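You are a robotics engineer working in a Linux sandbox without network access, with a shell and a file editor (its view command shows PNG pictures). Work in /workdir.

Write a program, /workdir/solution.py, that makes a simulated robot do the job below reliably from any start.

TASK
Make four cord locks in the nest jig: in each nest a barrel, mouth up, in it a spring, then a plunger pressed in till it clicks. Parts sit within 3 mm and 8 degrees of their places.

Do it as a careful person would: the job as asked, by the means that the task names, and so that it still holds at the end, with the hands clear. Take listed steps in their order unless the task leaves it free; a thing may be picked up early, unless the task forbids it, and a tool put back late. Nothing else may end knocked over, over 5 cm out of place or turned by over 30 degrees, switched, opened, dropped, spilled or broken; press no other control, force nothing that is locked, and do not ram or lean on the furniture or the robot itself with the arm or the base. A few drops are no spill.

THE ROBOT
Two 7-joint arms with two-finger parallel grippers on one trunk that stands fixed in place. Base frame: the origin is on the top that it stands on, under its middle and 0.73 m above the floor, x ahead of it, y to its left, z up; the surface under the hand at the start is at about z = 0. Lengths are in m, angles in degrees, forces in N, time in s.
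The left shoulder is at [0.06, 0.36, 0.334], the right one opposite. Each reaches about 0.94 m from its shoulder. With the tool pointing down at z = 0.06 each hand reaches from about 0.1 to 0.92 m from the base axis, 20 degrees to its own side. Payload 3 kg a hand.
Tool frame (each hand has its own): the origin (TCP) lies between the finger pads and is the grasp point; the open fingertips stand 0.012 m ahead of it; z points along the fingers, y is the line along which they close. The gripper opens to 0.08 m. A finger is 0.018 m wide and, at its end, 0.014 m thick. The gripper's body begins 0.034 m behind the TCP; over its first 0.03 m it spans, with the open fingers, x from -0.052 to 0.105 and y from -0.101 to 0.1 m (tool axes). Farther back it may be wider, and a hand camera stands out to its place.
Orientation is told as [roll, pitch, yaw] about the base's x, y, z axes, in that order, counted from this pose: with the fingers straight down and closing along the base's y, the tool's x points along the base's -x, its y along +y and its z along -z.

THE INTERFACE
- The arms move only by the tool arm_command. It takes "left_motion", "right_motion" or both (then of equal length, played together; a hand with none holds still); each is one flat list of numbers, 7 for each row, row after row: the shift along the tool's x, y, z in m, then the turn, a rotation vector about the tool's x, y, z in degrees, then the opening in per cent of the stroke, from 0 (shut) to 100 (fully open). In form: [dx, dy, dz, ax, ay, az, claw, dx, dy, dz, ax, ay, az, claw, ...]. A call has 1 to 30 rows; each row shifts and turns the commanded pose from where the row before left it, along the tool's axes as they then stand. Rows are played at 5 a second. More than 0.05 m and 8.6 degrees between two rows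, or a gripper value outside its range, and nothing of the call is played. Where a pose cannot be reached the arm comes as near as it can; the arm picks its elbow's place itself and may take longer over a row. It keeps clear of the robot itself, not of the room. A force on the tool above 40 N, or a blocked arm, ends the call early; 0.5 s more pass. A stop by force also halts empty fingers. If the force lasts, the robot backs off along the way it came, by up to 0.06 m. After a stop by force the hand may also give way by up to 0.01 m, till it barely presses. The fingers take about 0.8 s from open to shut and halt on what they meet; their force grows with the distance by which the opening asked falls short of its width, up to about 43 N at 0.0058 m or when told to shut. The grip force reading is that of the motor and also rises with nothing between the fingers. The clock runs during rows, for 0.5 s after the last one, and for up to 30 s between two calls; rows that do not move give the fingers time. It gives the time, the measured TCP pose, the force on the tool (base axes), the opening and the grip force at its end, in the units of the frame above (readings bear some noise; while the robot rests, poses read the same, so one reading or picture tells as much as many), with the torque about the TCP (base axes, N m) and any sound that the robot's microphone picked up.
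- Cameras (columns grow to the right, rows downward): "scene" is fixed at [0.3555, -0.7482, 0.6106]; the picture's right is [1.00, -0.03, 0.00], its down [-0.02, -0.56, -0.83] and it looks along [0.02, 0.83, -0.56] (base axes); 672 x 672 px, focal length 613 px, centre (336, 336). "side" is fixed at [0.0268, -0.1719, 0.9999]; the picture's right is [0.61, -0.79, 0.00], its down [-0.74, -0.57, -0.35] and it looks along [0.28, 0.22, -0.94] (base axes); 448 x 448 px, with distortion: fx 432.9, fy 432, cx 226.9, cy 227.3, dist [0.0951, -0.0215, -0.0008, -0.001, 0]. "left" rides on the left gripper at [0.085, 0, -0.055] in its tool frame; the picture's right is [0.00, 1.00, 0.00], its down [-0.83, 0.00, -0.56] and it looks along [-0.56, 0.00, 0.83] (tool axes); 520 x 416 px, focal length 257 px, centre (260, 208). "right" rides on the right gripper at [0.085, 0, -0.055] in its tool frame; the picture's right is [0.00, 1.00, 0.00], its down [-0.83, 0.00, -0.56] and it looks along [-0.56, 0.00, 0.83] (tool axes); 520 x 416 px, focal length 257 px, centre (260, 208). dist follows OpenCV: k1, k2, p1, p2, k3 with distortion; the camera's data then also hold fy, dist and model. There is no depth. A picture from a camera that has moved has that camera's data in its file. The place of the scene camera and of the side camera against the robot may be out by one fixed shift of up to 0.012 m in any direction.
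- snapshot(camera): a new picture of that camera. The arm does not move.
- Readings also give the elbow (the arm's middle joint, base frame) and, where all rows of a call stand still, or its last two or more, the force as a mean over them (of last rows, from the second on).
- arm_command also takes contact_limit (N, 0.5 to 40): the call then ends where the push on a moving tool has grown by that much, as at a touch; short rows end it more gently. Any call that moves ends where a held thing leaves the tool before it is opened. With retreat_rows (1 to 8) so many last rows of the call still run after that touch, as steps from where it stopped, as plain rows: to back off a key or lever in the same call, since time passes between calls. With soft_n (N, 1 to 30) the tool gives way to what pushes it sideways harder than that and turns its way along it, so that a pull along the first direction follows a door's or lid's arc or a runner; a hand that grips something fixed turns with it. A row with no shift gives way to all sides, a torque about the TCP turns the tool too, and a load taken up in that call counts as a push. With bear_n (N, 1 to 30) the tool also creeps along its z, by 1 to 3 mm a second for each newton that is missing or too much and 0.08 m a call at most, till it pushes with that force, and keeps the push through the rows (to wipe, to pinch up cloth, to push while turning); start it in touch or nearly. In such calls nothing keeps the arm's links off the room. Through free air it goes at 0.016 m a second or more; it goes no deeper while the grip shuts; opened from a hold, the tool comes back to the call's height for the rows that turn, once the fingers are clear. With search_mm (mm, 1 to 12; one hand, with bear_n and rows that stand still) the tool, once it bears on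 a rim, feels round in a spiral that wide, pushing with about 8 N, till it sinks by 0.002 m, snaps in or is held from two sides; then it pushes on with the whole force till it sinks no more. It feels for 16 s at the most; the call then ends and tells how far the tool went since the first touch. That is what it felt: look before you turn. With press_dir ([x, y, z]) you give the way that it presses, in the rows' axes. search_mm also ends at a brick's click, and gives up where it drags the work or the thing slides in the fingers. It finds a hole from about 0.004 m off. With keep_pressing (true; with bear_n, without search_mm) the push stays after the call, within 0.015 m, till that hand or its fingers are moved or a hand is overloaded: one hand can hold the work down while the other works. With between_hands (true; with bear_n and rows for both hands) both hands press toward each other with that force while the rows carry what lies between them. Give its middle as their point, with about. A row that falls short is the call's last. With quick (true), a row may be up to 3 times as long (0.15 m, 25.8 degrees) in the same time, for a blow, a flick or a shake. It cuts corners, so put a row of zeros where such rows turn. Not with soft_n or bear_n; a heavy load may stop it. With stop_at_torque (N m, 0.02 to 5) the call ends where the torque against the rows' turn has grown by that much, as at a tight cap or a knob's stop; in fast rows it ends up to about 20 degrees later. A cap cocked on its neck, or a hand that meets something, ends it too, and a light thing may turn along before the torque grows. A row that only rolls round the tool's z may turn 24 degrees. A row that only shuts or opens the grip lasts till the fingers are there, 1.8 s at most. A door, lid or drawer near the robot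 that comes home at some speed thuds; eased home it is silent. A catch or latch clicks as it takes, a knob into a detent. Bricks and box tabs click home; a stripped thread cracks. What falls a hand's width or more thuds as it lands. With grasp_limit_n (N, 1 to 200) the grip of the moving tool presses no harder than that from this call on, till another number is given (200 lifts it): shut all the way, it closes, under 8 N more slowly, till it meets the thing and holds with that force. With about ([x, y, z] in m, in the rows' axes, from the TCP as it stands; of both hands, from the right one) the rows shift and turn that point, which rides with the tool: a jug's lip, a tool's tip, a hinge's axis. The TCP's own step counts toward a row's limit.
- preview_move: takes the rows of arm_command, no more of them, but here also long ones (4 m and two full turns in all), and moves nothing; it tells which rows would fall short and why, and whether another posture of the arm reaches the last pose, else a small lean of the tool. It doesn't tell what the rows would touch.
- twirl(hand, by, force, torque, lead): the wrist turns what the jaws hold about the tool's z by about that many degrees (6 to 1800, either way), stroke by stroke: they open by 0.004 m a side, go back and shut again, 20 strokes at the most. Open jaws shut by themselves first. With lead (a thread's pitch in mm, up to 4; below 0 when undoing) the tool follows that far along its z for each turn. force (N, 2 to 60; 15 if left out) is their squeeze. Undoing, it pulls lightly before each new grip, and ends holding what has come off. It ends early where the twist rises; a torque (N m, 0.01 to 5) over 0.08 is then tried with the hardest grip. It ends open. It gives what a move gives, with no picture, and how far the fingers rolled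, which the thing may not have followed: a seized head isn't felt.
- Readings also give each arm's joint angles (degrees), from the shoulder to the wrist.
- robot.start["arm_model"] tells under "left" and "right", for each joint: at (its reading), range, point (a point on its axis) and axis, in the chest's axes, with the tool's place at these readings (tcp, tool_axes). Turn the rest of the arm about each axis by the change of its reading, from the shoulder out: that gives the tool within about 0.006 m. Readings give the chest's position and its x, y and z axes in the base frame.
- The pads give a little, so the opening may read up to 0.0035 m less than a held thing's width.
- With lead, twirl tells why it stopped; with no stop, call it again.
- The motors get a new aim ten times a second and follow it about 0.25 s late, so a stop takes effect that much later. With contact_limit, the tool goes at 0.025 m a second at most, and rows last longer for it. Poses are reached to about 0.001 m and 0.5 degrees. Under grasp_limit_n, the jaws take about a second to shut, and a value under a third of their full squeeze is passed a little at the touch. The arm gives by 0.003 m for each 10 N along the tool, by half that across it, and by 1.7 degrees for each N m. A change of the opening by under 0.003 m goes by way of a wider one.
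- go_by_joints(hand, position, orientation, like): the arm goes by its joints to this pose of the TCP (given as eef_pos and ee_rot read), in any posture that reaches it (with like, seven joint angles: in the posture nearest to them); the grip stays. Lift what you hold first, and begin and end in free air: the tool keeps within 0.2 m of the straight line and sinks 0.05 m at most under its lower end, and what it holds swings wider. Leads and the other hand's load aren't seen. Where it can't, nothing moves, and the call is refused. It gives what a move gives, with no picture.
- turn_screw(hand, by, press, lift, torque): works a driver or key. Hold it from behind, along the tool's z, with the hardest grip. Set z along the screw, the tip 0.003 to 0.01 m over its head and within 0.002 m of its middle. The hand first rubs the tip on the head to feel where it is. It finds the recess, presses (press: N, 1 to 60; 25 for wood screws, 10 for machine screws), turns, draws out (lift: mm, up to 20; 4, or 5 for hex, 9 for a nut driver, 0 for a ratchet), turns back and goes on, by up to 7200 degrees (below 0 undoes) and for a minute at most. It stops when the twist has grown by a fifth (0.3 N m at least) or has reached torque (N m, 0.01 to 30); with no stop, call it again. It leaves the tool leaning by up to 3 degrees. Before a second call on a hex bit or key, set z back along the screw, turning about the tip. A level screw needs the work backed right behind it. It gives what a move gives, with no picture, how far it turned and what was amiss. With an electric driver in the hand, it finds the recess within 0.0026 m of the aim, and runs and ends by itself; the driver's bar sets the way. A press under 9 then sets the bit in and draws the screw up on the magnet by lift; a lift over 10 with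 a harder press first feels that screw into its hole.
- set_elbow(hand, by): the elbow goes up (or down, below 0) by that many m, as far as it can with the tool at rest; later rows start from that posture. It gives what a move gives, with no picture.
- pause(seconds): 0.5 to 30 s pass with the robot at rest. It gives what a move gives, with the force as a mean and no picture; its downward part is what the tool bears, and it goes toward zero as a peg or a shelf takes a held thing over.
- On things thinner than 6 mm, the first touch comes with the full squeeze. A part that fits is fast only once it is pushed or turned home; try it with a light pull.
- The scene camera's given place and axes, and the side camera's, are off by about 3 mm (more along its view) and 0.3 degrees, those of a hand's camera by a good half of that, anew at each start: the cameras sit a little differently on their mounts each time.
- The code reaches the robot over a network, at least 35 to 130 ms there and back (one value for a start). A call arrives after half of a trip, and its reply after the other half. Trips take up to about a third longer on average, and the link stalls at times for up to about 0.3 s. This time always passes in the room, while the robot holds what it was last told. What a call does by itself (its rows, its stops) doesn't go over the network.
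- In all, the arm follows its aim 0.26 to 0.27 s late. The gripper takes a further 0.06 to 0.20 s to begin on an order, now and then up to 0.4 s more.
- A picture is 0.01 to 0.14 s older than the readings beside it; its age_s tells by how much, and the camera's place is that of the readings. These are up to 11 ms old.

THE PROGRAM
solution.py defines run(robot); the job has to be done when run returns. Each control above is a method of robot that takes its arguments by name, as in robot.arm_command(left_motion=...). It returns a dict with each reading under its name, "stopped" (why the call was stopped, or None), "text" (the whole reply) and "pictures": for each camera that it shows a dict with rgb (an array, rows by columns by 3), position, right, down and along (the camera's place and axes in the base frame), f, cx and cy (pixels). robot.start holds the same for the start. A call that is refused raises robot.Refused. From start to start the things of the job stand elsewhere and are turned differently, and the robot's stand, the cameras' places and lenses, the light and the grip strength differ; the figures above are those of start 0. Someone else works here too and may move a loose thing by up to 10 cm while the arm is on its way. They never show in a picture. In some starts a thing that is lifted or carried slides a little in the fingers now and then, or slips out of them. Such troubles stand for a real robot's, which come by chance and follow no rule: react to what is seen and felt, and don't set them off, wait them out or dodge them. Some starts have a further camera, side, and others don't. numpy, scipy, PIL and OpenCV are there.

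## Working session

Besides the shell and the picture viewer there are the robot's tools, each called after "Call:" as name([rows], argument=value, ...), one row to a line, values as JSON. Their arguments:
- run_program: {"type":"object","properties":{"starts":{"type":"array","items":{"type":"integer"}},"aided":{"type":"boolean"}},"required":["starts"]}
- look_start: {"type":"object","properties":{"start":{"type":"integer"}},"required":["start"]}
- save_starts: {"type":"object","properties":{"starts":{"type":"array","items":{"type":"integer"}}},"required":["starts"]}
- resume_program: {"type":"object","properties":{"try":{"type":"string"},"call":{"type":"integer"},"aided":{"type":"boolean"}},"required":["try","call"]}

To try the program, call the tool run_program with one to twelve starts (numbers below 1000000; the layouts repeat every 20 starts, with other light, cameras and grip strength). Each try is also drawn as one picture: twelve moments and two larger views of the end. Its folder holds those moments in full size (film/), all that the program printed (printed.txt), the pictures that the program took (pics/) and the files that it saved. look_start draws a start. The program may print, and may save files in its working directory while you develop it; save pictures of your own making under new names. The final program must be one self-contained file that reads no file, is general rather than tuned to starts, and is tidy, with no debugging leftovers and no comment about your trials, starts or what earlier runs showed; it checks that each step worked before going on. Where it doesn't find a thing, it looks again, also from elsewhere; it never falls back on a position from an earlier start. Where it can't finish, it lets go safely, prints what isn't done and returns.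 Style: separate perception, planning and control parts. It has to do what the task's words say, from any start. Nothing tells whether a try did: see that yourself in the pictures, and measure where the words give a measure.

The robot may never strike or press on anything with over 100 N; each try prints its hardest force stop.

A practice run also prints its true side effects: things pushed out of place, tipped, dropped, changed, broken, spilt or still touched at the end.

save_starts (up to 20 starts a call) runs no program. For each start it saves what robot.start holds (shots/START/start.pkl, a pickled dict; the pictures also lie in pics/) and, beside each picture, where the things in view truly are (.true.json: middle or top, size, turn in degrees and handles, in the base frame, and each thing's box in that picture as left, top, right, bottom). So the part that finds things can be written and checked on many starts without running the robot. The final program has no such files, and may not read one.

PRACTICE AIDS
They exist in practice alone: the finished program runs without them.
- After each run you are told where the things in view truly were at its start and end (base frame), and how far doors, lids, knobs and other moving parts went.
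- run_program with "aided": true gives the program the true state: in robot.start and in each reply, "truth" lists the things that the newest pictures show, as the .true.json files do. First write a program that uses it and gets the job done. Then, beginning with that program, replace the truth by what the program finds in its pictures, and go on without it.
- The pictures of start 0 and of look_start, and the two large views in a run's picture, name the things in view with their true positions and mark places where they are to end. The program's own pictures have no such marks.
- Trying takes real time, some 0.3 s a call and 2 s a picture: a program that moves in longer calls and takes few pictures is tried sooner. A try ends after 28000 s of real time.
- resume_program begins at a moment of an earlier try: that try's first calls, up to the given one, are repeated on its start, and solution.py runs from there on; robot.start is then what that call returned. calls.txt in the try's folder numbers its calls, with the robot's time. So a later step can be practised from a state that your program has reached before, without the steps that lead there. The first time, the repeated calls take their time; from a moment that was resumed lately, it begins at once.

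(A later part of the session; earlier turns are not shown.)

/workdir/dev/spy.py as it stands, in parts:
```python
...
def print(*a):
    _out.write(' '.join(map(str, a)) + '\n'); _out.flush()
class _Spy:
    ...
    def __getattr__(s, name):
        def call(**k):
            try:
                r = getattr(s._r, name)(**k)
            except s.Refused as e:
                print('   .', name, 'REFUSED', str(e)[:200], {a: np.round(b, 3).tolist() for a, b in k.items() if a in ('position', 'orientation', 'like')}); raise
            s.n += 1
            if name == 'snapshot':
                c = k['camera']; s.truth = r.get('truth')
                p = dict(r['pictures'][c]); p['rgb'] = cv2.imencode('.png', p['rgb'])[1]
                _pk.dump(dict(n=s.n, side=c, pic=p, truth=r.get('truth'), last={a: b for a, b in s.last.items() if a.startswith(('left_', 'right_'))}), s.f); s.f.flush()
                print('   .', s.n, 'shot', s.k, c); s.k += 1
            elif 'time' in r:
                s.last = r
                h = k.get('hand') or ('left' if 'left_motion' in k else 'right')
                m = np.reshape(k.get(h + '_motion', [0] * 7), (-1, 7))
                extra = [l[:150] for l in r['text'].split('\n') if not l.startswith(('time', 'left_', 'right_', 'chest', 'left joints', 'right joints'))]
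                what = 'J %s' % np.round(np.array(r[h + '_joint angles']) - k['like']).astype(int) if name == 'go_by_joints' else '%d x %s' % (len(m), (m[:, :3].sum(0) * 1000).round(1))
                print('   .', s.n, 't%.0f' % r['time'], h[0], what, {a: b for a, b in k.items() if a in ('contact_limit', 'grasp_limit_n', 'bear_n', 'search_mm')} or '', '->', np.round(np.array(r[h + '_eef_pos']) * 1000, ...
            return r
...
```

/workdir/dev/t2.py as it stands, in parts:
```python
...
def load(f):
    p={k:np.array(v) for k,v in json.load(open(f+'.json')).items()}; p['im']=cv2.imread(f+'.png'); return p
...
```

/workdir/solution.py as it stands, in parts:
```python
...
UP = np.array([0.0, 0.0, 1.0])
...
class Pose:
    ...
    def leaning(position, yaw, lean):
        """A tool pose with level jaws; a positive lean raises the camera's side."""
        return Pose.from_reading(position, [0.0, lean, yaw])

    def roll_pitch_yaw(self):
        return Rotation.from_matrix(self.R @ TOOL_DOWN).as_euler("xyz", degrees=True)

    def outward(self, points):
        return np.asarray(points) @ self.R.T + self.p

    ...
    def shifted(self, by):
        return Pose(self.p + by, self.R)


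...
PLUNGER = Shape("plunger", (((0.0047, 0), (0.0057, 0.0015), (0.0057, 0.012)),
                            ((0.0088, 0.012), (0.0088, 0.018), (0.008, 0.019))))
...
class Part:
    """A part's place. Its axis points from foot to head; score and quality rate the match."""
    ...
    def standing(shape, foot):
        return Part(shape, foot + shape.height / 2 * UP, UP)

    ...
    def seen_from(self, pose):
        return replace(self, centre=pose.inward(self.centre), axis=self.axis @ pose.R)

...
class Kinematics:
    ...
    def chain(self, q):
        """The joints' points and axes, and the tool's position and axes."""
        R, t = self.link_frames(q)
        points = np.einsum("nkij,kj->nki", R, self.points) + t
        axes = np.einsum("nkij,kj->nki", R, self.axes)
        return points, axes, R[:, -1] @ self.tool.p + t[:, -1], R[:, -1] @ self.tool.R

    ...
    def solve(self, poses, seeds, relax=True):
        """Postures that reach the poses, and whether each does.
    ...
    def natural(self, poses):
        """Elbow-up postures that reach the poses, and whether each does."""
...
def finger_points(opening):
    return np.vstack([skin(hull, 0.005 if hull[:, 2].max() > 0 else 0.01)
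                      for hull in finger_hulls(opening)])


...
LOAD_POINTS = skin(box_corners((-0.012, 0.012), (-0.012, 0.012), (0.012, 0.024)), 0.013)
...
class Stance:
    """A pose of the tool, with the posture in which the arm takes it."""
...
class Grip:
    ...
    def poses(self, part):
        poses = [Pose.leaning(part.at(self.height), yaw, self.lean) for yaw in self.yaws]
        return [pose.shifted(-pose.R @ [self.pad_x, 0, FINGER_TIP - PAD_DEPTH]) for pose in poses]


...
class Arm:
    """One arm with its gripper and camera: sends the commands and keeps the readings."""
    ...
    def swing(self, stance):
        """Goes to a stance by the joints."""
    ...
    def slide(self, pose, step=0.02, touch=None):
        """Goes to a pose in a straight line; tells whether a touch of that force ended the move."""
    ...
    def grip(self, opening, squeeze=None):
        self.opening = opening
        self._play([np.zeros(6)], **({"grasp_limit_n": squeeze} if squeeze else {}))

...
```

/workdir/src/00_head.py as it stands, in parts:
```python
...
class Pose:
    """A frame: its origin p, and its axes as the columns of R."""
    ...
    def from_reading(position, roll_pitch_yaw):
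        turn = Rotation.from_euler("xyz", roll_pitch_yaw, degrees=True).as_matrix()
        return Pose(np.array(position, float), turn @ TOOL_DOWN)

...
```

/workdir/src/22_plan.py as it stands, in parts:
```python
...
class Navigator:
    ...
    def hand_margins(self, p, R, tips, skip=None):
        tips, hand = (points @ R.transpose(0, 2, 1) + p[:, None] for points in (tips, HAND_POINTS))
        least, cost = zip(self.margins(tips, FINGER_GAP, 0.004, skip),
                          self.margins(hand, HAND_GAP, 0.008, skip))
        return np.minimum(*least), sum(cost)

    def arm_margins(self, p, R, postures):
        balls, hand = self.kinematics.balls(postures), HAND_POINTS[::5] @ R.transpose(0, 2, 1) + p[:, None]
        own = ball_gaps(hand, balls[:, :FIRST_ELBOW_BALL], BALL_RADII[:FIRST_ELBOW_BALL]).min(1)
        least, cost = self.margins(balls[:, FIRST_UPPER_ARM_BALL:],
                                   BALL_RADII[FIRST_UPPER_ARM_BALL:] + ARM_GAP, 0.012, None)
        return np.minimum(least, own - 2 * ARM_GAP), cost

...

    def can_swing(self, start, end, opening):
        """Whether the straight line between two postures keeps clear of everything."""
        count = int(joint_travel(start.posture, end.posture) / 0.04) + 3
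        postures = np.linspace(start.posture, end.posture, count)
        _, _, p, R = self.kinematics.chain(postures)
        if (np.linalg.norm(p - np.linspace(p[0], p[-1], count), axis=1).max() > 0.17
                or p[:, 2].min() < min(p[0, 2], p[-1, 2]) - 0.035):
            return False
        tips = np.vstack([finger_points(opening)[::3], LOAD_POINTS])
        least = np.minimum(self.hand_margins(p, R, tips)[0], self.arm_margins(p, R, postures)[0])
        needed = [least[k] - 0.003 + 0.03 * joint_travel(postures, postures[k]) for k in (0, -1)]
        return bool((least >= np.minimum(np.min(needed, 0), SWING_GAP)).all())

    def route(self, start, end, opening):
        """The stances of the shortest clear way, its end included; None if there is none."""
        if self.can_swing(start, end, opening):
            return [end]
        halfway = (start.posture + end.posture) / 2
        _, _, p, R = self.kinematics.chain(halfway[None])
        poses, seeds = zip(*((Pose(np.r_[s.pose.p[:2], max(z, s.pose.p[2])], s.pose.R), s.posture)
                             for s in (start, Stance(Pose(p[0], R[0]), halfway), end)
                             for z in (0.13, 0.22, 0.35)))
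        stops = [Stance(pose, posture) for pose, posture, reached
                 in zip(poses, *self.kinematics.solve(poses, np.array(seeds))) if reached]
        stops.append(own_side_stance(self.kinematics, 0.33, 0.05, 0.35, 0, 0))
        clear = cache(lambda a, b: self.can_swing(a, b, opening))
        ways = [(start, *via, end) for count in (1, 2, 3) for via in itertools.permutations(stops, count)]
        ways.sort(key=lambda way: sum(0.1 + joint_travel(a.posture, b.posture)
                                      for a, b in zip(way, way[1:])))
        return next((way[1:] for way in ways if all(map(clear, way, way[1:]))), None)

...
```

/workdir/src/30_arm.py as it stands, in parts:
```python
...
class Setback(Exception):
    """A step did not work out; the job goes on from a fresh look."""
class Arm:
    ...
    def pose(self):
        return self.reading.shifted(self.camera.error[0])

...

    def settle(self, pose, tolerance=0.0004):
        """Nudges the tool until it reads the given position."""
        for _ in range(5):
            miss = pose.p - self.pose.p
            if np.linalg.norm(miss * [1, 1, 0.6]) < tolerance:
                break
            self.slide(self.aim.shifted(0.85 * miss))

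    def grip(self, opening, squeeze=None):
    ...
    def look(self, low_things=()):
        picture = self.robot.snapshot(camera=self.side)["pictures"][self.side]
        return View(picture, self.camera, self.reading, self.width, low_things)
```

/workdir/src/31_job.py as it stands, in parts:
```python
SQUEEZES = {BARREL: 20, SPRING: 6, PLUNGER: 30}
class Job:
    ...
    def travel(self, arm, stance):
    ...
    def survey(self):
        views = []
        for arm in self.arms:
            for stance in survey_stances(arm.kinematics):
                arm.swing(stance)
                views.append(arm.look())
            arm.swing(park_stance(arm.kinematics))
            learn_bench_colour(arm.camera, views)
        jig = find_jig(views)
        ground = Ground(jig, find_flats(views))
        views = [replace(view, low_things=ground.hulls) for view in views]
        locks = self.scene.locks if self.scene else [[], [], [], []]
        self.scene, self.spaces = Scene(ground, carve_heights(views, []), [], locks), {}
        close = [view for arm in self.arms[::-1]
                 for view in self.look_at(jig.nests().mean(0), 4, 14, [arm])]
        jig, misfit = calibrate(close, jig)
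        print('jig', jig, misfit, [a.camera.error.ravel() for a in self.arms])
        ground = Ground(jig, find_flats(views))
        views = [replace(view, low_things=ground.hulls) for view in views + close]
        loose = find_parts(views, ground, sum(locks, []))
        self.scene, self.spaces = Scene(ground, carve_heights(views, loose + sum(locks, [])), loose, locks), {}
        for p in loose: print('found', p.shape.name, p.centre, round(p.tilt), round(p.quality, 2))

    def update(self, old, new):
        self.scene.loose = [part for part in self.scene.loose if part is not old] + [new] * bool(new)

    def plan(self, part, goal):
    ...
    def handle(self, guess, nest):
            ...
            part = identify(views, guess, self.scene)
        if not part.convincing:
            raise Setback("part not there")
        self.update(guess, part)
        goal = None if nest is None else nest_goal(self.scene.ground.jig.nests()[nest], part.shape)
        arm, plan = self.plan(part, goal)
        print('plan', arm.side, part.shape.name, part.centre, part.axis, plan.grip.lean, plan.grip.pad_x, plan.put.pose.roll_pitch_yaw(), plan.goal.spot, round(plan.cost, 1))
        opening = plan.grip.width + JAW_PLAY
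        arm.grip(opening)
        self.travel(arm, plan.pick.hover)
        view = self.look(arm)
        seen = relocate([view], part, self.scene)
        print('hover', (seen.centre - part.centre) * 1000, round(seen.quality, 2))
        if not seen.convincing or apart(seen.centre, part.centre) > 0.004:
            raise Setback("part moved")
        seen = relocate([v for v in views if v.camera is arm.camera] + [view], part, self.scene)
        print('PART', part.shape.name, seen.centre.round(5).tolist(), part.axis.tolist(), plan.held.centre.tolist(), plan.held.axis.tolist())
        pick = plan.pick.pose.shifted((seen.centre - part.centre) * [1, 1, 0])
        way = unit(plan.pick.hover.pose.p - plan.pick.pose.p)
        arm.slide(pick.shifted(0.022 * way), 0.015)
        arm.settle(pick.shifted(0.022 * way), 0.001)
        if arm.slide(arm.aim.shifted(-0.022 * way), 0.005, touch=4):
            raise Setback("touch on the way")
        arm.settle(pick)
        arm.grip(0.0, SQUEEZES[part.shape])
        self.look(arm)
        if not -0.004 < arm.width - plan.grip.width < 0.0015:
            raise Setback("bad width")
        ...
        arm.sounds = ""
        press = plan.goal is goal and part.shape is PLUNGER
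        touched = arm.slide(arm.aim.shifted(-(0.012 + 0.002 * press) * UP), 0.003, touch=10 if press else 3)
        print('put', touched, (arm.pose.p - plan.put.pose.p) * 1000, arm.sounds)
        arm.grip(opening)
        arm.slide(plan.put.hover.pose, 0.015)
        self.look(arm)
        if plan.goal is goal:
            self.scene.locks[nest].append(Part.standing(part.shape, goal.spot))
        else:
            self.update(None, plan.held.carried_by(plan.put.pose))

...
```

```bash
cd /workdir && grep -n 'heard' runs/010_start101/out.txt | cut -c1-220; awk '/plan left plunger \[ 0.2566/,/identify plunger \[ 0.201/' runs/010_start101/out.txt | cut -c1-200; grep -B8 -A6 -m1 REFUSED runs/010_start103/out.txt | cut -c1-200
```

```text
553:   . 459 t575 l 5 x [ 0.  0. 14.] {'contact_limit': 10} -> [305.8, -78.6, 45.7] [-0.1, 0.1, -59.7] F [-0.1, 1.4, 4.1] w 16.4 ['heard: snap']
554:put False [ 0.815  -0.0217 -0.8045] heard: snap
590:   . 491 t607 l 5 x [ 0.  0. 14.] {'contact_limit': 10} -> [305.0, -34.7, 45.9] [-0.1, 0.1, -120.0] F [-0.4, 2.2, 3.7] w 16.2 ['heard: snap']
591:put False [ 0.0211 -1.1217 -0.6045] heard: snap
plan left plunger [ 0.2566 -0.0862  0.0095] [0. 0. 1.] 0 0.0 [   0.    0. -135.] [ 0.3047 -0.1683  0.024 ] 1.7
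   . 380 t496 l 1 x [0. 0. 0.]  -> [257.9, -86.5, 91.5] [-0.1, 0.1, 180.0] F [-0.1, -0.2, -0.4] w 25.5 
   . 381 t497 l J [-2  0  2  0 -2  0  1]  -> [256.6, -86.8, 91.3] [-0.1, 0.1, 180.0] F [-0.6, 0.5, -0.7] w 25.5 
   . 382 shot 123 left
hover [ 0.1042 -0.3125  0.    ] 1.8
PART plunger [0.25658, -0.08627, 0.0095] [0.0, 0.0, 1.0] [0.0, 0.0, 0.013] [0.0, 0.0, -1.0]
   . 383 t498 l 4 x [ 0.   0.1 47.5]  -> [255.5, -86.9, 44.0] [-0.1, 0.1, 180.0] F [0.3, 0.2, 0.0] w 25.5 
   . 384 t499 l 1 x [ 1.1 -0.3 -0.4]  -> [256.4, -86.8, 44.0] [-0.1, 0.1, 180.0] F [-0.1, -0.7, -0.3] w 25.5 
   . 385 t501 l 5 x [ 0.  0. 22.] {'contact_limit': 4} -> [258.5, -86.0, 22.1] [-0.1, 0.1, 180.0] F [-0.3, 0.0, 0.1] w 25.5 
   . 386 t502 l 1 x [-1.4  0.4 -0.3]  -> [256.7, -86.6, 21.6] [-0.1, 0.1, 180.0] F [0.1, 0.6, 0.0] w 25.5 
   . 387 t502 l 1 x [ 0.1 -0.1 -0.8]  -> [256.4, -86.6, 24.4] [0.0, 0.1, 180.0] F [0.0, -0.5, -0.8] w 25.5 
   . 388 t503 l 1 x [ 0.4 -0.1  1.6]  -> [257.4, -86.0, 21.3] [-0.1, 0.1, 180.0] F [0.2, 0.2, 0.1] w 25.5 
   . 389 t504 l 1 x [-0.5  0.4 -1. ]  -> [256.3, -86.4, 22.3] [-0.1, 0.1, 180.0] F [-0.3, -1.5, 0.1] w 25.5 
   . 390 t505 l 1 x [ 0.5  0.1 -0.2]  -> [256.6, -87.0, 22.1] [-0.1, 0.1, 180.0] F [-0.1, -0.4, -0.6] w 25.5 
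   . 391 t506 l 1 x [0. 0. 0.] {'grasp_limit_n': 30} -> [256.6, -87.0, 22.3] [-0.1, 0.1, 180.0] F [-1.2, -0.5, 0.9] w 15.9 
   . 392 shot 124 left
   . 393 t508 l 6 x [ -0.2  -0.7 -68.4]  -> [258.1, -86.8, 93.0] [-0.1, 0.0, 180.0] F [0.2, 0.7, -0.1] w 15.9 
   . 394 shot 125 left
   . 395 t510 l J [0 0 0 0 0 0 0]  -> [305.4, -168.6, 92.0] [0.1, 0.0, -135.2] F [1.7, 0.6, -0.2] w 15.9 
   . 396 shot 126 left
   . 397 t511 l 3 x [ 0.   0.  33.5]  -> [305.5, -167.6, 58.5] [0.1, 0.0, -135.1] F [-1.1, 0.2, 0.2] w 15.9 
   . 398 t512 l 1 x [-0.9  0.3 -0. ]  -> [305.6, -167.7, 58.3] [0.1, 0.0, -135.2] F [-0.5, 0.2, 0.2] w 15.9 
   . 399 t512 l 1 x [-0.9  0.2 -0.2]  -> [304.6, -169.2, 58.2] [0.1, 0.0, -135.2] F [-0.3, -0.6, -0.2] w 15.9 
   . 400 t513 l 1 x [ 0.6 -0.1 -0.3]  -> [305.6, -168.7, 59.3] [0.1, 0.0, -135.2] F [0.0, 0.4, 0.1] w 15.9 
   . 401 t514 l 1 x [-0.3 -0.4  0.7]  -> [304.3, -169.1, 57.8] [0.1, 0.0, -135.2] F [-0.8, -0.2, -0.9] w 15.9 
   . 402 t515 l 1 x [ 0.7  0.1 -0.6]  -> [304.0, -168.2, 58.6] [0.1, 0.0, -135.2] F [0.2, -0.6, 0.1] w 15.9 
   . 403 shot 127 left
   . 404 t516 l 5 x [ 0.  0. 14.] {'contact_limit': 10} -> [304.9, -169.1, 46.6] [0.1, 0.0, -135.2] F [-0.1, 1.2, 3.9] w 15.9 
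put False [-0.0974 -0.5217  0.0955] 
   . 405 t518 l 1 x [0. 0. 0.]  -> [304.9, -169.0, 44.6] [0.1, 0.0, -135.2] F [0.1, -0.3, 0.6] w 24.9 
   . 406 t519 l 4 x [  0.7   0.  -47.1]  -> [304.6, -167.7, 93.1] [0.2, 0.0, -135.2] F [-0.2, -0.9, 0.8] w 24.9 
   . 407 shot 128 left
   . 408 t521 l J [ 2  0 -2  0  2  0 -1]  -> [202.7, -122.4, 91.5] [0.1, -0.1, -160.3] F [-0.4, 1.2, -1.2] w 24.9 
   . 409 shot 129 left
   . 410 t523 l J [-5  0  5  0 -4  0  3]  -> [202.2, -124.0, 91.4] [-0.1, 0.0, 140.0] F [1.1, -0.4, 0.0] w 24.9 
   . 411 shot 130 left
identify plunger [ 0.201  -0.123   0.0095] 0 1.84 free 4 1.02 [1.   0.75 0.55 0.44 0.49 0.62 0.67 0.55 0.49 0.55 0.02]
   . 136 t214 l J [ 0  0  0  0 -1  0  1]  -> [113.0, -148.4, 91.3] [0.2, 0.1, -119.9] F [0.4, -0.1, -0.2] w 80.1 ['head pan, tilt: [-0.2, 65.0]']
   . 137 shot 57 left
   . 138 t216 l J [ 4  0 -4  0  2 -1 -1]  -> [112.0, -147.9, 129.8] [0.2, -0.3, -89.9] F [-1.1, 0.6, -0.2] w 80.1 ['head pan, tilt: [-0.2, 65.0]']
   . 139 t217 l J [-1  0  1  0 -1  0  1]  -> [112.0, -149.2, 91.6] [0.0, -0.1, -59.8] F [0.4, -0.7, 0.9] w 80.1 ['head pan, tilt: [-0.2, 65.0]']
   . 140 shot 58 left
identify barrel [ 0.1128 -0.1507  0.0115] 0 1.89 free 0 1.0 [1.   0.75 0.69 0.69 0.63 0.68 0.68 0.7  0.65 0.69 0.51]
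plan left barrel [ 0.1128 -0.1507  0.0115] [0. 0. 1.] 0 0.003 [  0.   0. 105.] [ 0.256 -0.068  0.008] 2.4
   . 141 t222 l 1 x [0. 0. 0.]  -> [111.7, -148.4, 91.7] [0.0, -0.1, -59.9] F [-0.2, 0.1, 0.1] w 33.4 ['head pan, tilt: [-0.2, 65.0]']
   . go_by_joints REFUSED it found no way there; nothing moved {'position': [0.113, -0.146, 0.22], 'orientation': [-0.472, 0.075, -172.474], 'like': [82.335, 2.57, 1.773, 133.334, -0.198, 44.578, -88.
SETBACK a move was refused: it found no way there; nothing moved
   . 142 shot 59 left
   . 143 t224 l 1 x [0. 0. 0.]  -> [111.7, -148.4, 91.6] [0.0, -0.1, -59.9] F [-0.3, -0.4, -0.6] w 41.9 ['head pan, tilt: [-0.2, 65.0]']
   . 144 t224 l 1 x [0. 0. 0.]  -> [111.7, -148.4, 91.6] [0.0, -0.1, -59.9] F [-0.1, 0.3, 0.1] w 41.9 ['head pan, tilt: [-0.2, 65.0]']
   . 145 t227 l J [-1  0  1  0  0  0  0]  -> [472.7, 122.5, 240.9] [0.4, -0.3, -30.0] F [0.1, 0.3, 0.5] w 41.9 ['head pan, tilt: [-0.2, 65.0]']
   . 146 t229 l J [ 1  0 -1  0  0  0  0]  -> [420.1, 520.8, 360.5] [0.0, 0.1, 0.1] F [0.0, -0.4, 0.7] w 41.9 ['head pan, tilt: [-0.2, 65.0]']
```

View /workdir/runs/010_start101/film.png

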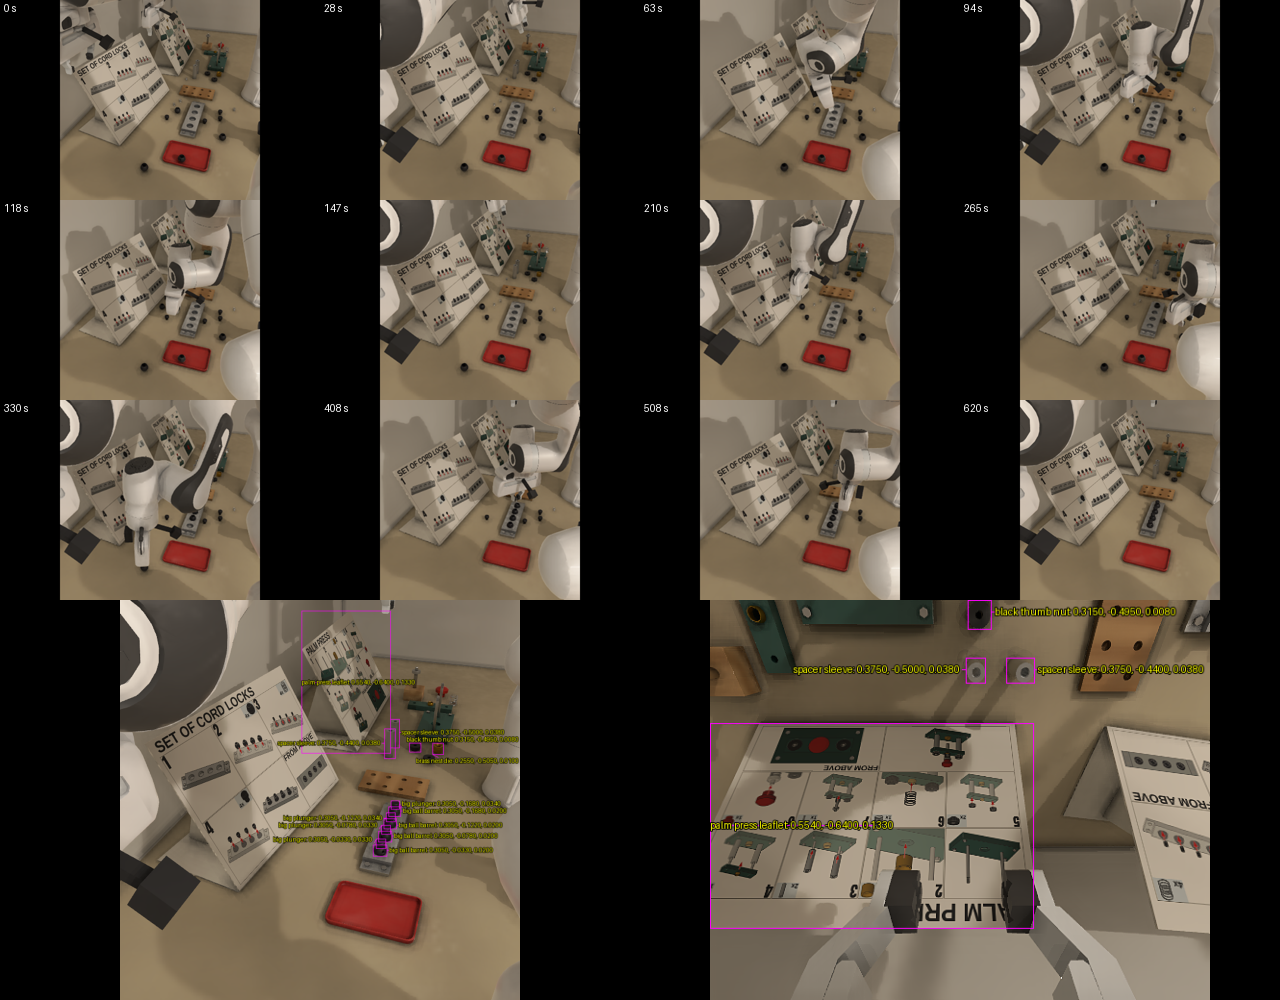

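```bash
cd /workdir && cat > dev/t23.py <<'E'
from data import *
import re
seq=[];prev=None
for l in open('runs/010_start101/out.txt'):
    m=re.match(r'   \. \d+ t\d+ (\w) (J|\d+ x) \[(.*?)\] (.*?)-> (\[.*?\]) (\[.*?\])',l)
    if not m: continue
    P=Pose.from_reading(eval(m[5]),eval(m[6]))
    if m[2]=='J': e=np.zeros(3); seq.append(('J',0,e)); prev=P; continue
    if prev is None: continue
    d=np.array(m[3].split(),float); e=e+(P.p-prev.p-prev.R@d); prev=P
    seq.append((int(m[2].split()[0]),np.linalg.norm(d),e))
for s in seq[150:190]: print(s[0],round(s[1],1),s[2].round(1))
D=np.array([b[2]-a[2] for a,b in zip(seq,seq[1:]) if b[0]==1 and b[1]>0 and a[0]!='J']); print('1row diff sd',D.std(0),len(D))
D2=np.array([[b[2]-a[2],c[2]-b[2]] for a,b,c in zip(seq,seq[1:],seq[2:]) if b[0]==1 and b[1]>0 and c[0]==1 and c[1]>0]); print('corr',np.corrcoef(D2[:,0].ravel(),D2[:,1].ravel())[0,1])
D=np.array([b[2]-a[2] for a,b in zip(seq,seq[1:]) if b[0]!='J' and b[0]>1 and a[0]!='J']); print('multi diff sd',D.std(0),len(D))
print('e sd',np.array([s[2] for s in seq if s[0]!='J' and s[1]>0]).std(0))
E
python dev/t23.py; python - <<'E'
import pickle
for s in range(20):
    d=pickle.load(open(f'/workdir/shots/{s}/start.pkl','rb')); print(s,[(k,[round(float(x),2) for x in v['position']]) for k,v in d['pictures'].items() if k in('scene','side','head')],[k for k in d if 'head' in k])
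E
```

```text
J 0 [0. 0. 0.]
4 50.5 [ 0.9 -0.7  0.7]
1 0.8 [0.6 0.2 0.9]
5 22.0 [0.3 1.6 1.5]
1 2.0 [-0.1  0.7  1. ]
1 0.6 [-0.6  0.4  0.7]
1 0.7 [-1.1  0.   0.3]
1 0.7 [-0.8  0.   0.7]
1 0.0 [-0.8  0.   0.6]
7 72.4 [0.  1.5 0.2]
J 0 [0. 0. 0.]
5 49.9 [0.2 0.2 1.2]
4 12.0 [0.4 0.7 0.3]
1 0.0 [0.3 0.7 0.3]
5 61.9 [1.2 0.6 0.4]
J 0 [0. 0. 0.]
J 0 [0. 0. 0.]
1 0.0 [ 34.8 721.2 268.1]
J 0 [0. 0. 0.]
J 0 [0. 0. 0.]
J 0 [0. 0. 0.]
4 51.0 [-0.   0.6 -0. ]
5 22.0 [0.  0.  0.2]
1 0.3 [-0.1  0.3  0.2]
1 0.4 [-0.2  0.7  0.1]
1 0.4 [0.  0.  1.3]
1 1.2 [ 0.1 -0.4  0.8]
1 0.5 [-0.3 -0.2  0.4]
1 0.0 [-0.9 -0.5  0.2]
7 73.6 [ 1.   0.1 -0.6]
J 0 [0. 0. 0.]
3 35.9 [ 0.4 -0.7 -0.7]
1 0.8 [ 0.9 -0.3 -0.6]
1 0.5 [ 0.4 -1.2 -0.7]
1 0.7 [ 0.9 -0.8  0.6]
1 1.2 [ 1.4 -0.7  0. ]
1 0.5 [ 1.1 -1.7 -0.5]
4 12.0 [ 0.8 -1.2  0.5]
1 0.0 [ 0.9 -1.2  0.5]
4 47.9 [-0.4 -0.3  0.4]
1row diff sd [0.5015 0.5162 0.5802] 95
corr -0.33689590329458524
multi diff sd [0.9721 0.8535 0.9077] 50
e sd [0.7547 0.742  0.7762]
0 [('scene', [0.36, -0.75, 0.61]), ('side', [0.03, -0.17, 1.0])] []
1 [('scene', [0.19, 0.63, 0.61]), ('side', [0.29, -0.82, 0.61])] []
2 [('scene', [0.22, -0.74, 0.57]), ('side', [0.07, -0.06, 0.97])] []
3 [('scene', [0.47, 0.76, 0.6]), ('side', [-0.01, 0.08, 1.0])] []
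4 [('scene', [0.41, 0.65, 0.71]), ('side', [-0.36, 0.42, 0.71])] []
5 [('scene', [0.44, 0.84, 0.65]), ('side', [-0.15, -0.13, 1.38])] []
6 [('scene', [0.32, -0.63, 0.88]), ('side', [-0.04, 0.04, 1.06])] []
7 [('scene', [0.22, -0.58, 0.82]), ('side', [-0.07, 0.0, 1.0])] []
8 [('scene', [0.32, -0.58, 0.65]), ('side', [0.08, 0.16, 1.03])] []
9 [('scene', [0.24, -0.77, 0.69]), ('side', [-0.08, 0.18, 1.06])] []
10 [('scene', [0.37, -0.72, 0.71]), ('side', [-0.14, -0.02, 1.34])] []
11 [('scene', [0.39, -0.9, 0.88]), ('side', [0.08, 0.31, 0.97])] []
12 [('scene', [0.43, -0.99, 0.86]), ('side', [0.02, 0.05, 1.06])] []
13 [('scene', [0.26, -0.68, 0.68]), ('side', [0.08, -0.14, 0.99])] []
14 [('scene', [-0.18, 0.41, 0.82]), ('side', [0.32, -0.68, 0.82])] []
15 [('scene', [0.44, 0.77, 0.69]), ('side', [0.13, -0.84, 0.47])] []
16 [('scene', [-0.16, 0.25, 0.76]), ('side', [-0.0, -0.73, 0.76])] []
17 [('scene', [0.2, -0.77, 0.7]), ('side', [-0.16, -0.07, 1.29])] []
18 [('scene', [0.21, 0.52, 0.64]), ('side', [0.23, -0.82, 0.74])] []
19 [('scene', [-0.26, 0.24, 0.81]), ('side', [0.14, -0.83, 0.73])] []
```

```bash
cd /workdir && grep -l 'head pan' runs/*/out.txt; python - <<'E'
import pickle,numpy as np
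d=pickle.load(open('/workdir/runs/010_start103/start.pkl','rb'))
for k,v in d.items():
    if k not in('truth',): print(k,str(v)[:700])
e=pickle.load(open('/workdir/runs/010_start101/start.pkl','rb')); print(str(e['arm_model'])[:700])
E
ls runs/010_start103/pics | head -8; head -5 runs/010_start103/out.txt | cut -c1-200; cat runs/010_start103/pics/000_s*.json | grep -v true | head -c 1200
```

```text
runs/008_start111/out.txt
runs/010_start103/out.txt
stopped None
text time: 0.0
left_eef_pos: [0.6075, 0.3362, 0.3187]
left_ee_rot: [0.0, 0.0, 0.0]
left_wrist_force: [0.4, -0.7, 0.4]
left_wrist_torque: [-0.03, 0.0, 0.0]
left_gripper_width: 0.0801
left_gripper_force: 0.1
left_joint angles: [2.2, 0.8, 0.3, 119.6, 0.0, 59.6, 2.5]
left_elbow: [0.1489, 0.3571, 0.6498]
right_eef_pos: [0.5381, -0.1542, 0.2685]
right_ee_rot: [0.0, 0.0, 0.0]
right_wrist_force: [0.1, 0.8, 0.6]
right_wrist_torque: [-0.03, 0.0, -0.01]
right_gripper_width: 0.0802
right_gripper_force: 0.0
right_joint angles: [18.6, -0.3, 4.7, 128.9, 0.0, 51.4, 23.2]
right_elbow: [0.1354, -0.3317, 0.6495]
chest position: [-0.0, -0.0001, 0.3341]
chest axes: [[1.0, 0.0004, 0.0], [-0.0004, 1.0, 0.0], [0.0, 0.0,
time 0.0
left_eef_pos [0.6075, 0.3362, 0.3187]
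left_ee_rot [0.0, 0.0, 0.0]
left_wrist_force [0.4, -0.7, 0.4]
left_wrist_torque [-0.03, 0.0, 0.0]
left_gripper_width 0.0801
left_gripper_force 0.1
left_joint angles [2.2, 0.8, 0.3, 119.6, 0.0, 59.6, 2.5]
left_elbow [0.1489, 0.3571, 0.6498]
right_eef_pos [0.5381, -0.1542, 0.2685]
right_ee_rot [0.0, 0.0, 0.0]
right_wrist_force [0.1, 0.8, 0.6]
right_wrist_torque [-0.03, 0.0, -0.01]
right_gripper_width 0.0802
right_gripper_force 0.0
right_joint angles [18.6, -0.3, 4.7, 128.9, 0.0, 51.4, 23.2]
right_elbow [0.1354, -0.3317, 0.6495]
chest position [-0.0, -0.0001, 0.3341]
chest axes [[1.0, 0.0004, 0.0], [-0.0004, 1.0, 0.0], [0.0, 0.0, 1.0]]
head pan, tilt [-0.2, 65.0]
arm_model {'left': {'at': [2.24, 0.8, 0.28, 119.61, -0.01, 59.59, 2.54], 'range': [[-164.0, 164.0], [-99.0, 99.0], [-164.0, 164.0], [6.0, 174.0], [-164.0, 164.0], [-33.0, 179.0], [-209.0, 119.0]], 'point': [[0.06, 0.36, 0.0], [0.06, 0.36, 0.0], [0.0644, 0.3598, 0.316], [0.1468, 0.3562, 0.3149], [0.5194, 0.3398, 0.1916], [0.5194, 0.3398, 0.1916], [0.6073, 0.3359, 0.0846]], 'axis': [[0.0, 0.0, -1.0], [0.0391, 0.9992, 0.0], [-0.0139, 0.0005, -0.9999], [0.044, 0.999, -0.0001], [-0.8616, 0.0379, 0.5062], [0.044, 0.999, 0.0001], [-0.0001, -0.0001, 1.0]], 'slides': [False, False, False, False, False, False, False], 'tcp': [0.6073, 0.3359, -0.0154], 'tool_axes': [[-1.0, -0.0004, -0.0001], [-0.0004, 1.0, 0.000
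{'left': {'at': [14.71, 2.04, 4.97, 115.41, -0.2, 62.56, 19.77], 'range': [[-164.0, 164.0], [-99.0, 99.0], [-164.0, 164.0], [6.0, 174.0], [-164.0, 164.0], [-33.0, 179.0], [-209.0, 119.0]], 'point': [[0.06, 0.36, 0.0], [0.06, 0.36, 0.0], [0.0709, 0.3571, 0.3158], [0.1485, 0.3294, 0.3129], [0.5051, 0.2015, 0.2091], [0.5051, 0.2015, 0.2091], [0.5879, 0.1717, 0.1021]], 'axis': [[0.0, 0.0, -1.0], [0.254, 0.9672, 0.0], [-0.0345, 0.0091, -0.9994], [0.3368, 0.9416, -0.0031], [-0.8351, 0.3003, 0.4609], [0.3383, 0.941, 0.0], [0.0, 0.0, 1.0]], 'slides': [False, False, False, False, False, False, False], 'tcp': [0.5879, 0.1717, 0.0021], 'tool_axes': [[-1.0, 0.0001, 0.0], [0.0001, 1.0, 0.0], [0.0, 0.0, -
000_left.json
000_left.png
000_right.json
000_right.png
000_scene.json
000_scene.png
000_side.json
000_side.png
   . 1 t1 r 4 x [  0.    0.  -61.5]  -> [538.8, -154.9, 330.1] [0.0, 0.0, 0.1] F [0.1, -0.1, -0.3] w 80.2 ['head pan, tilt: [-0.2, 65.0]']
   . 2 t4 r 9 x [ 118.1 -365.8  -30. ]  -> [419.4, -521.0, 356.8] [0.1, 0.0, 0.1] F [0.7, 0.1, -0.6] w 80.2 ['head pan, tilt: [-0.2, 65.0]']
   . 3 t5 l 1 x [  0.    0.  -11.3]  -> [607.0, 336.1, 329.7] [0.0, 0.0, 0.0] F [0.3, -0.3, 0.4] w 80.1 ['head pan, tilt: [-0.2, 65.0]']
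   . 4 t8 l 6 x [187.5 183.8 -30. ]  -> [420.5, 518.3, 359.5] [0.0, 0.0, 0.0] F [-0.4, -0.2, 0.0] w 80.1 ['head pan, tilt: [-0.2, 65.0]']
   . 5 t12 r J [ 1  0 -1  0 -1  0  0]  -> [539.8, -439.7, 340.1] [0.0, 10.0, -180.0] F [-0.8, 0.3, 0.2] w 80.2 ['head pan, tilt: [-0.2, 65.0]']
{"position": [-0.0943, -0.0002, 0.8801], "right": [-0.0026, -1.0, 0.0], "down": [-0.9064, 0.0024, -0.4225], "along": [0.4225, -0.0011, -0.9064], "f": 337.9, "cx": 336.0, "cy": 336.0, "age_s": 0.051}{"position": [0.4409, 0.5984, 0.8755], "right": [-0.9556, 0.2948, 0.0], "down": [0.2533, 0.8211, -0.5115], "along": [-0.1508, -0.4887, -0.8593], "f": 592.7, "cx": 226.9, "cy": 227.3, "fy": 591.4, "dist": [0.0951, -0.0215, -0.0008, -0.001, 0], "model": "radial", "age_s": 0.05}
```

View /workdir/runs/010_start103/film.png

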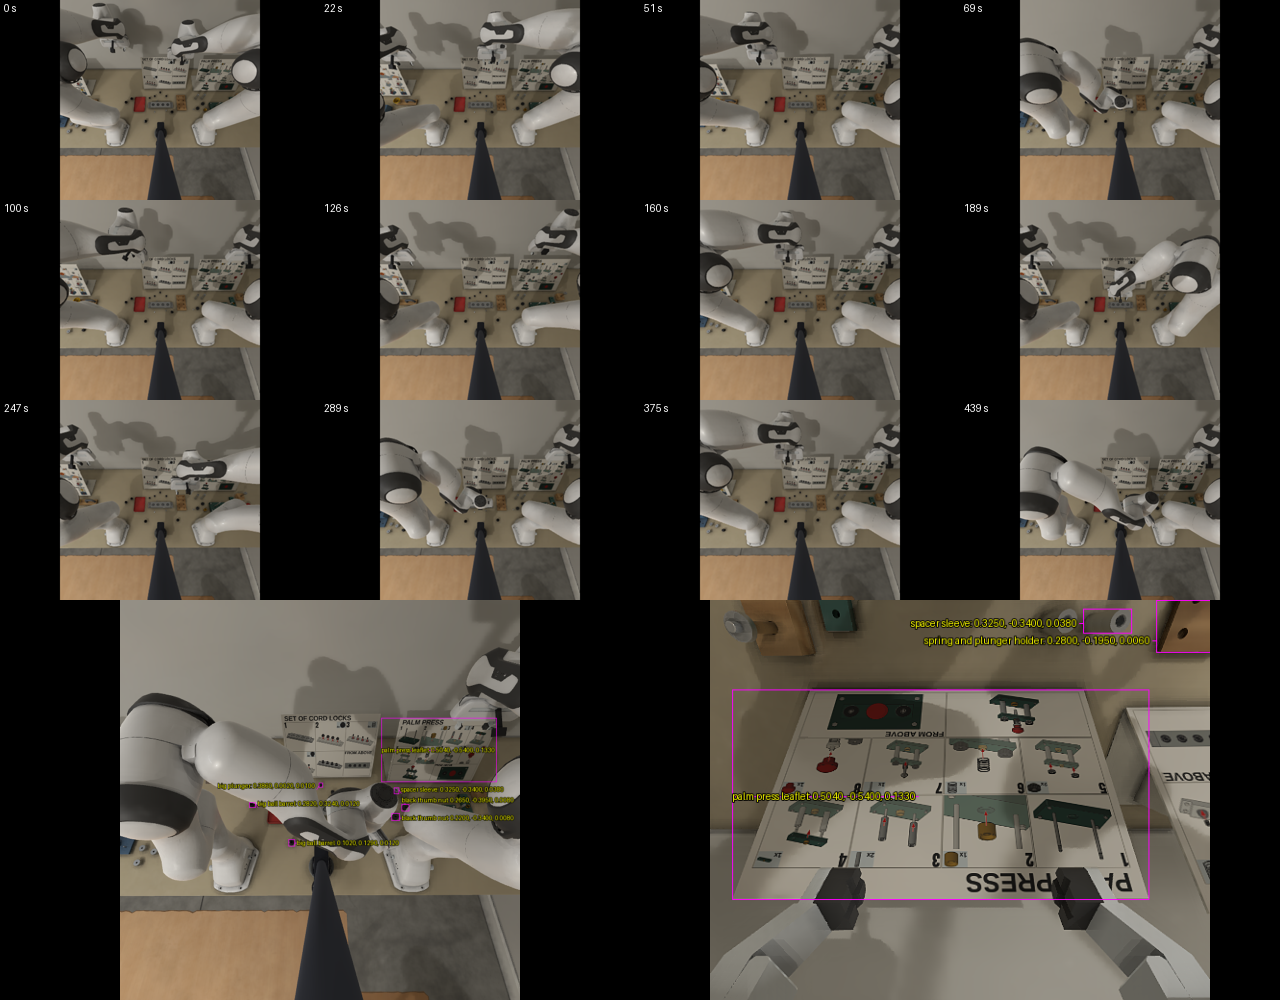

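```bash
cd /workdir && cat > dev/exp3.py <<'E'

def run(robot):
    A={h:Arm(robot,h) for h in ('left','right')}
    def to(h,p,y,l):
        P=Pose.leaning(p,y,l); q,ok=A[h].kinematics.natural([P])
        try: A[h].swing(Stance(P,q[0])); return True
        except Setback as e: return False
    for h,s in (('left',1),('right',-1)):
        A[h].slide(A[h].aim.shifted([0,0,max(0,.33-A[h].aim.p[2])]))
        A[h].slide(Pose.leaning([.42,s*.52,.36],0,0),step=.045); to(h,[.42,s*.52,.36],0,0)
    a=A['left']
    def prev(d,n):
        r=robot.preview_move(left_motion=[float(x) for i in range(n) for x in (*(np.array(d)@a.aim.R),0,0,0,40)])
        print('PREVIEW',a.aim.p,a.aim.roll_pitch_yaw(),d,r['text'][:700])
    a.grip(.032)
    to('left',[.3,0,.3],0,0)
    for yaw,lean in ((180,-30),(180,0),(90,0),(0,0),(0,49)):
        to('left',[.26,0,.15],yaw,lean); prev([-.007,0,0],30)
        to('left',[.26,0,.08],yaw,lean); prev([-.007,0,0],30); 
        r=robot.preview_move(left_motion=[float(x) for d in [[0,0,-.06]]+[[-.007,0,0]]*29 for x in (*(np.array(d)@a.aim.R),0,0,0,40)]); print('LOW',r['text'][:700])
        to('left',[.26,0,.15],yaw,lean)
    to('left',[.2,-.1,.2],-60,0)
    for z,yaw in ((.092,-60),(.22,-60),(.22,-100),(.22,-140),(.22,-172),(.15,-172),(.092,-172)):
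        print('GO',z,yaw,to('left',[.113,-.147,z],yaw,0))
    prev([0,-.005,0],30)
E
cat src/*.py dev/exp3.py dev/spy.py > solution.py
```

```text
(no output)
```

Call:
run_program(starts=[103], aided=true)

```text
start 103: the program ran to its end; ended at 61 s after 47 calls; force stops 0; side effects: none; picture: runs/011_start103/film.png
truly, at the start (base frame, m): big ball barrel middle [0.186, -0.103, 0.012], turned -74.0 degrees; big ball barrel middle [0.102, 0.129, 0.012], turned -176.0 degrees; big ball barrel middle [0.282, 0.324, 0.012], turned -21.0 degrees; big ball barrel middle [0.32, 0.275, 0.012], turned -85.0 degrees; big plunger middle [0.346, 0.055, 0.01], turned -36.0 degrees; big plunger middle [0.386, 0.002, 0.01], turned 42.0 degrees; big plunger middle [0.346, -0.057, 0.01], turned -127.0 degrees; big plunger middle [0.326, 0.103, 0.01], turned -7.0 degrees; set of cord locks leaflet middle [0.53, -0.043, 0.133], turned -89.0 degrees; spacer sleeve middle [0.325, -0.34, 0.038], turned 90.0 degrees; spring and plunger holder middle [0.28, -0.195, 0.006], turned -90.0 degrees; spacer sleeve middle [0.325, -0.4, 0.038], turned 90.0 degrees; palm press leaflet middle [0.504, -0.54, 0.133], turned -90.0 degrees; black thumb nut middle [0.265, -0.395, 0.008], turned 90.0 degrees
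truly, at the end (base frame, m): big ball barrel middle [0.186, -0.103, 0.012], turned -74.0 degrees; big ball barrel middle [0.102, 0.129, 0.012], turned -176.0 degrees; big ball barrel middle [0.282, 0.324, 0.012], turned -21.0 degrees; big ball barrel middle [0.32, 0.275, 0.012], turned -85.0 degrees; big plunger middle [0.346, 0.055, 0.01], turned -36.0 degrees; big plunger middle [0.386, 0.002, 0.01], turned 42.0 degrees; big plunger middle [0.346, -0.057, 0.01], turned -127.0 degrees; big plunger middle [0.326, 0.103, 0.01], turned -7.0 degrees; spring and plunger holder middle [0.28, -0.195, 0.006], turned -90.0 degrees; black thumb nut middle [0.22, -0.34, 0.008], turned 90.0 degrees; palm press leaflet middle [0.504, -0.54, 0.133], turned -90.0 degrees; spacer sleeve middle [0.325, -0.34, 0.038], turned 90.0 degrees; black thumb nut middle [0.265, -0.395, 0.008], turned 90.0 degrees; spacer sleeve middle [0.325, -0.4, 0.038], turned 90.0 degrees; red barrel tray middle [0.265, 0.195, 0.006], turned -90.0 degrees; steel ram middle [0.33, -0.755, 0.057], turned 90.0 degrees
```

```bash
cd /workdir && grep -v '^   \. [0-9]' runs/011_start103/out.txt | cut -c1-600
```

```text
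PREVIEW [0.26 0.   0.15] [  0. -30. 180.] [-0.007, 0, 0] every row is in reach
PREVIEW [0.26 0.   0.08] [  0. -30. 180.] [-0.007, 0, 0] every row is in reach
LOW every row is in reach
PREVIEW [0.26 0.   0.15] [  0.   0. 180.] [-0.007, 0, 0] every row is in reach
PREVIEW [0.26 0.   0.08] [  0.   0. 180.] [-0.007, 0, 0] left hand would fall short: row 29, 30 (row 29: the arm would meet the robot's body; short by 0.007 m and 0.0 degrees; no clear posture reaches the last pose from here; it does with the tool turned by [0.0, 15.0, 0.0] degrees about the base axes)
LOW left hand would fall short: row 27, 28, 29, 30 (row 27: the arm would meet the robot's body; short by 0.009 m and 0.0 degrees; no clear posture reaches the last pose from here; it does with the tool turned by [0.0, 30.0, 0.0] degrees about the base axes)
PREVIEW [0.26 0.   0.15] [ 0.  0. 90.] [-0.007, 0, 0] left hand would fall short: row 24, 25, 26, 27, 28, 29, 30 (row 24: the arm would meet the robot's body; short by 0.007 m and 0.0 degrees; no clear posture reaches the last pose from here)
PREVIEW [0.26 0.   0.08] [ 0.  0. 90.] [-0.007, 0, 0] left hand would fall short: row 22, 23, 24, 25, 26, 27, 28, 29, 30 (row 22: the arm would meet the robot's body; short by 0.007 m and 0.0 degrees; no clear posture reaches the last pose from here)
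LOW left hand would fall short: row 20, 21, 22, 23, 24, 25, 26, 27, 28, 29, 30 (row 20: the arm would meet the robot's body; short by 0.007 m and 0.0 degrees; no clear posture reaches the last pose from here)
PREVIEW [0.26 0.   0.15] [0. 0. 0.] [-0.007, 0, 0] left hand would fall short: row 23, 24, 25, 26, 27, 28, 29, 30 (row 23: the arm would meet the robot's body; short by 0.004 m and 0.0 degrees; no clear posture reaches the last pose from here; it does with the tool turned by [0.0, 30.0, 0.0] degrees about the base axes)
PREVIEW [0.26 0.   0.08] [0. 0. 0.] [-0.007, 0, 0] left hand would fall short: row 21, 22, 23, 24, 25, 26, 27, 28, 29, 30 (row 21: the arm would meet the robot's body; short by 0.004 m and 0.0 degrees; no clear posture reaches the last pose from here)
LOW left hand would fall short: row 19, 20, 21, 22, 23, 24, 25, 26, 27, 28, 29, 30 (row 19: the arm would meet the robot's body; short by 0.009 m and 0.0 degrees; no clear posture reaches the last pose from here)
PREVIEW [0.26 0.   0.15] [ 0. 49.  0.] [-0.007, 0, 0] every row is in reach
PREVIEW [0.26 0.   0.08] [ 0. 49.  0.] [-0.007, 0, 0] every row is in reach
LOW every row is in reach
GO 0.092 -60 True
GO 0.22 -60 True
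GO 0.22 -100 True
GO 0.22 -140 True
   . go_by_joints REFUSED it found no way there; nothing moved {'position': [0.113, -0.147, 0.22], 'orientation': [0.0, 0.0, -172.0], 'like': [84.035, 2.444, 0.001, 133.621, 0.004, 43.94, -87.996]}
GO 0.22 -172 False
GO 0.15 -172 True
GO 0.092 -172 True
PREVIEW [ 0.113 -0.147  0.092] [   0.    0. -172.] [0, -0.005, 0] left hand would fall short: row 5, 6, 7, 8, 9, 10, 11, 12, 13, 14, 15, 16, 17, 18, 19, 20, 21, 22, 23, 24, 25, 26, 27, 28, 29, 30 (row 5: the arm would meet the robot's body; short by 0.006 m and 0.0 degrees; no clear posture reaches the last pose from here)
real 30 cpu 0
```

```bash
cd /workdir
python - <<'E'
p='/workdir/src/22_plan.py'; s=open(p).read()
s=s.replace('''        tips = np.vstack([finger_points(opening)[::3], LOAD_POINTS])
        least = np.minimum(self.hand_margins(p, R, tips)[0], self.arm_margins(p, R, postures)[0])
''','''        least = self.swing_margins(postures, opening)
''')
s=s.replace('''        _, _, p, R = self.kinematics.chain(postures)
        if (np''','''        p = self.kinematics.chain(postures)[2]
        if (np''')
s=s.replace('''    def can_swing(self''','''    def swing_margins(self, postures, opening):
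        _, _, p, R = self.kinematics.chain(postures)
        tips = np.vstack([finger_points(opening)[::3], LOAD_POINTS])
        return np.minimum(self.hand_margins(p, R, tips)[0], self.arm_margins(p, R, postures)[0])

    def can_swing(self''')
s=s.replace('''        stops = [Stance(pose, posture) for pose, posture, reached
                 in zip(poses, *self.kinematics.solve(poses, np.array(seeds))) if reached]
''','''        postures, good = self.kinematics.solve(poses, np.array(seeds))
        good &= self.swing_margins(postures, opening) > 0.006
        stops = [Stance(poses[i], postures[i]) for i in np.flatnonzero(good)]
''')
open(p,'w').write(s)
p='/workdir/src/30_arm.py'; s=open(p).read()
s=s.replace('''    def settle(self, pose, tolerance=0.0004):
        """Nudges the tool until it reads the given position."""
        for _ in range(5):
            miss = pose.p - self.pose.p
            if np.linalg.norm(miss * [1, 1, 0.6]) < tolerance:
                break
            self.slide(self.aim.shifted(0.85 * miss))
''','''    def settle(self, pose, tolerance):
        """Nudges the tool until it reads the given position."""
        for _ in range(6):
            miss = pose.p - self.pose.p
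            if np.linalg.norm(miss) < tolerance:
                break
            self.slide(self.aim.shifted(0.75 * miss))
''')
open(p,'w').write(s)
p='/workdir/src/31_job.py'; s=open(p).read()
a=s.index("        arm.slide(pick.shifted(0.022 * way), 0.015)"); b=s.index("        arm.grip(opening)\n        arm.slide(plan.put")
s=s[:a]+'''        if arm.slide(pick.shifted(0.001 * way), 0.01, touch=5):
            raise Setback("touch on the way")
        arm.settle(pick, 0.001)
        arm.grip(0.0, SQUEEZES[part.shape])
        held = seen.seen_from(arm.pose)
        held = replace(held, centre=held.centre * [1, 0, 1])
        print('HELD', part.shape.name, held.centre.round(5).tolist(), held.axis.round(4).tolist())
        self.look(arm)
        if not -0.004 < arm.width - plan.grip.width < 0.0015:
            raise Setback("bad width")
        self.update(part, None)
        arm.slide(plan.pick.hover.pose, 0.012)
        self.look(arm)
        self.travel(arm, plan.put.hover)
        self.look(arm)
        put = plan.put.pose.shifted(plan.put.pose.R @ (plan.held.centre - held.centre) * [1, 1, 0])
        rise = max(plan.goal.rim + 0.003 - put.outward(held.points)[:, 2].min(), 0.003)
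        arm.slide(put.shifted((rise + 0.001) * UP), 0.012)
        arm.settle(put.shifted(rise * UP), 0.0008)
        self.look(arm)
        arm.sounds = ""
        touched = arm.slide(arm.aim.shifted(-rise * UP), touch=3)
        print('put', touched, (arm.pose.p - put.p) * 1000, arm.sounds)
        if plan.goal is goal and part.shape is PLUNGER:
            touched = arm.slide(arm.aim.shifted(-0.005 * UP), 0.002, touch=8)
            print('press', touched, (arm.pose.p - put.p) * 1000, arm.sounds, arm.force)
        print('RELEASE')
'''+s[b:]
s=s.replace("        print('PART', part.shape.name, seen.centre.round(5).tolist(), part.axis.tolist(), plan.held.centre.tolist(), plan.held.axis.tolist())\n","")
s=s.replace("        print('jig', jig, misfit, [a.camera.error.ravel() for a in self.arms])","        print('JIG', [[float(x) for x in (jig.x, jig.y, jig.yaw, misfit)], [[a.camera.error.tolist(), [float(x) for x in a.camera.bench_hue], float(a.camera.bench_grey)] for a in self.arms], {k: v.tolist() for k, v in ground.flats.items()}])")
s=s.replace('''            self.scene.locks[nest].append(Part.standing(part.shape, goal.spot))
''','''            self.scene.locks[nest].append(Part.standing(part.shape, goal.spot))
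            print('LOCKS', [len(l) for l in self.scene.locks])
''')
open(p,'w').write(s)
p='/workdir/dev/spy.py'; s=open(p).read()
s=s.replace("'chest', 'left joints'","'chest', 'head', 'left joints'")
open(p,'w').write(s)
E
cat src/*.py dev/spy.py > solution.py; python -c "import solution"; rm -f out.txt; df -h /workdir | tail -1; du -sh runs/010_start101
```

```text
/dev/vda        252G  2.1G   80G   3% /
82M	runs/010_start101
```

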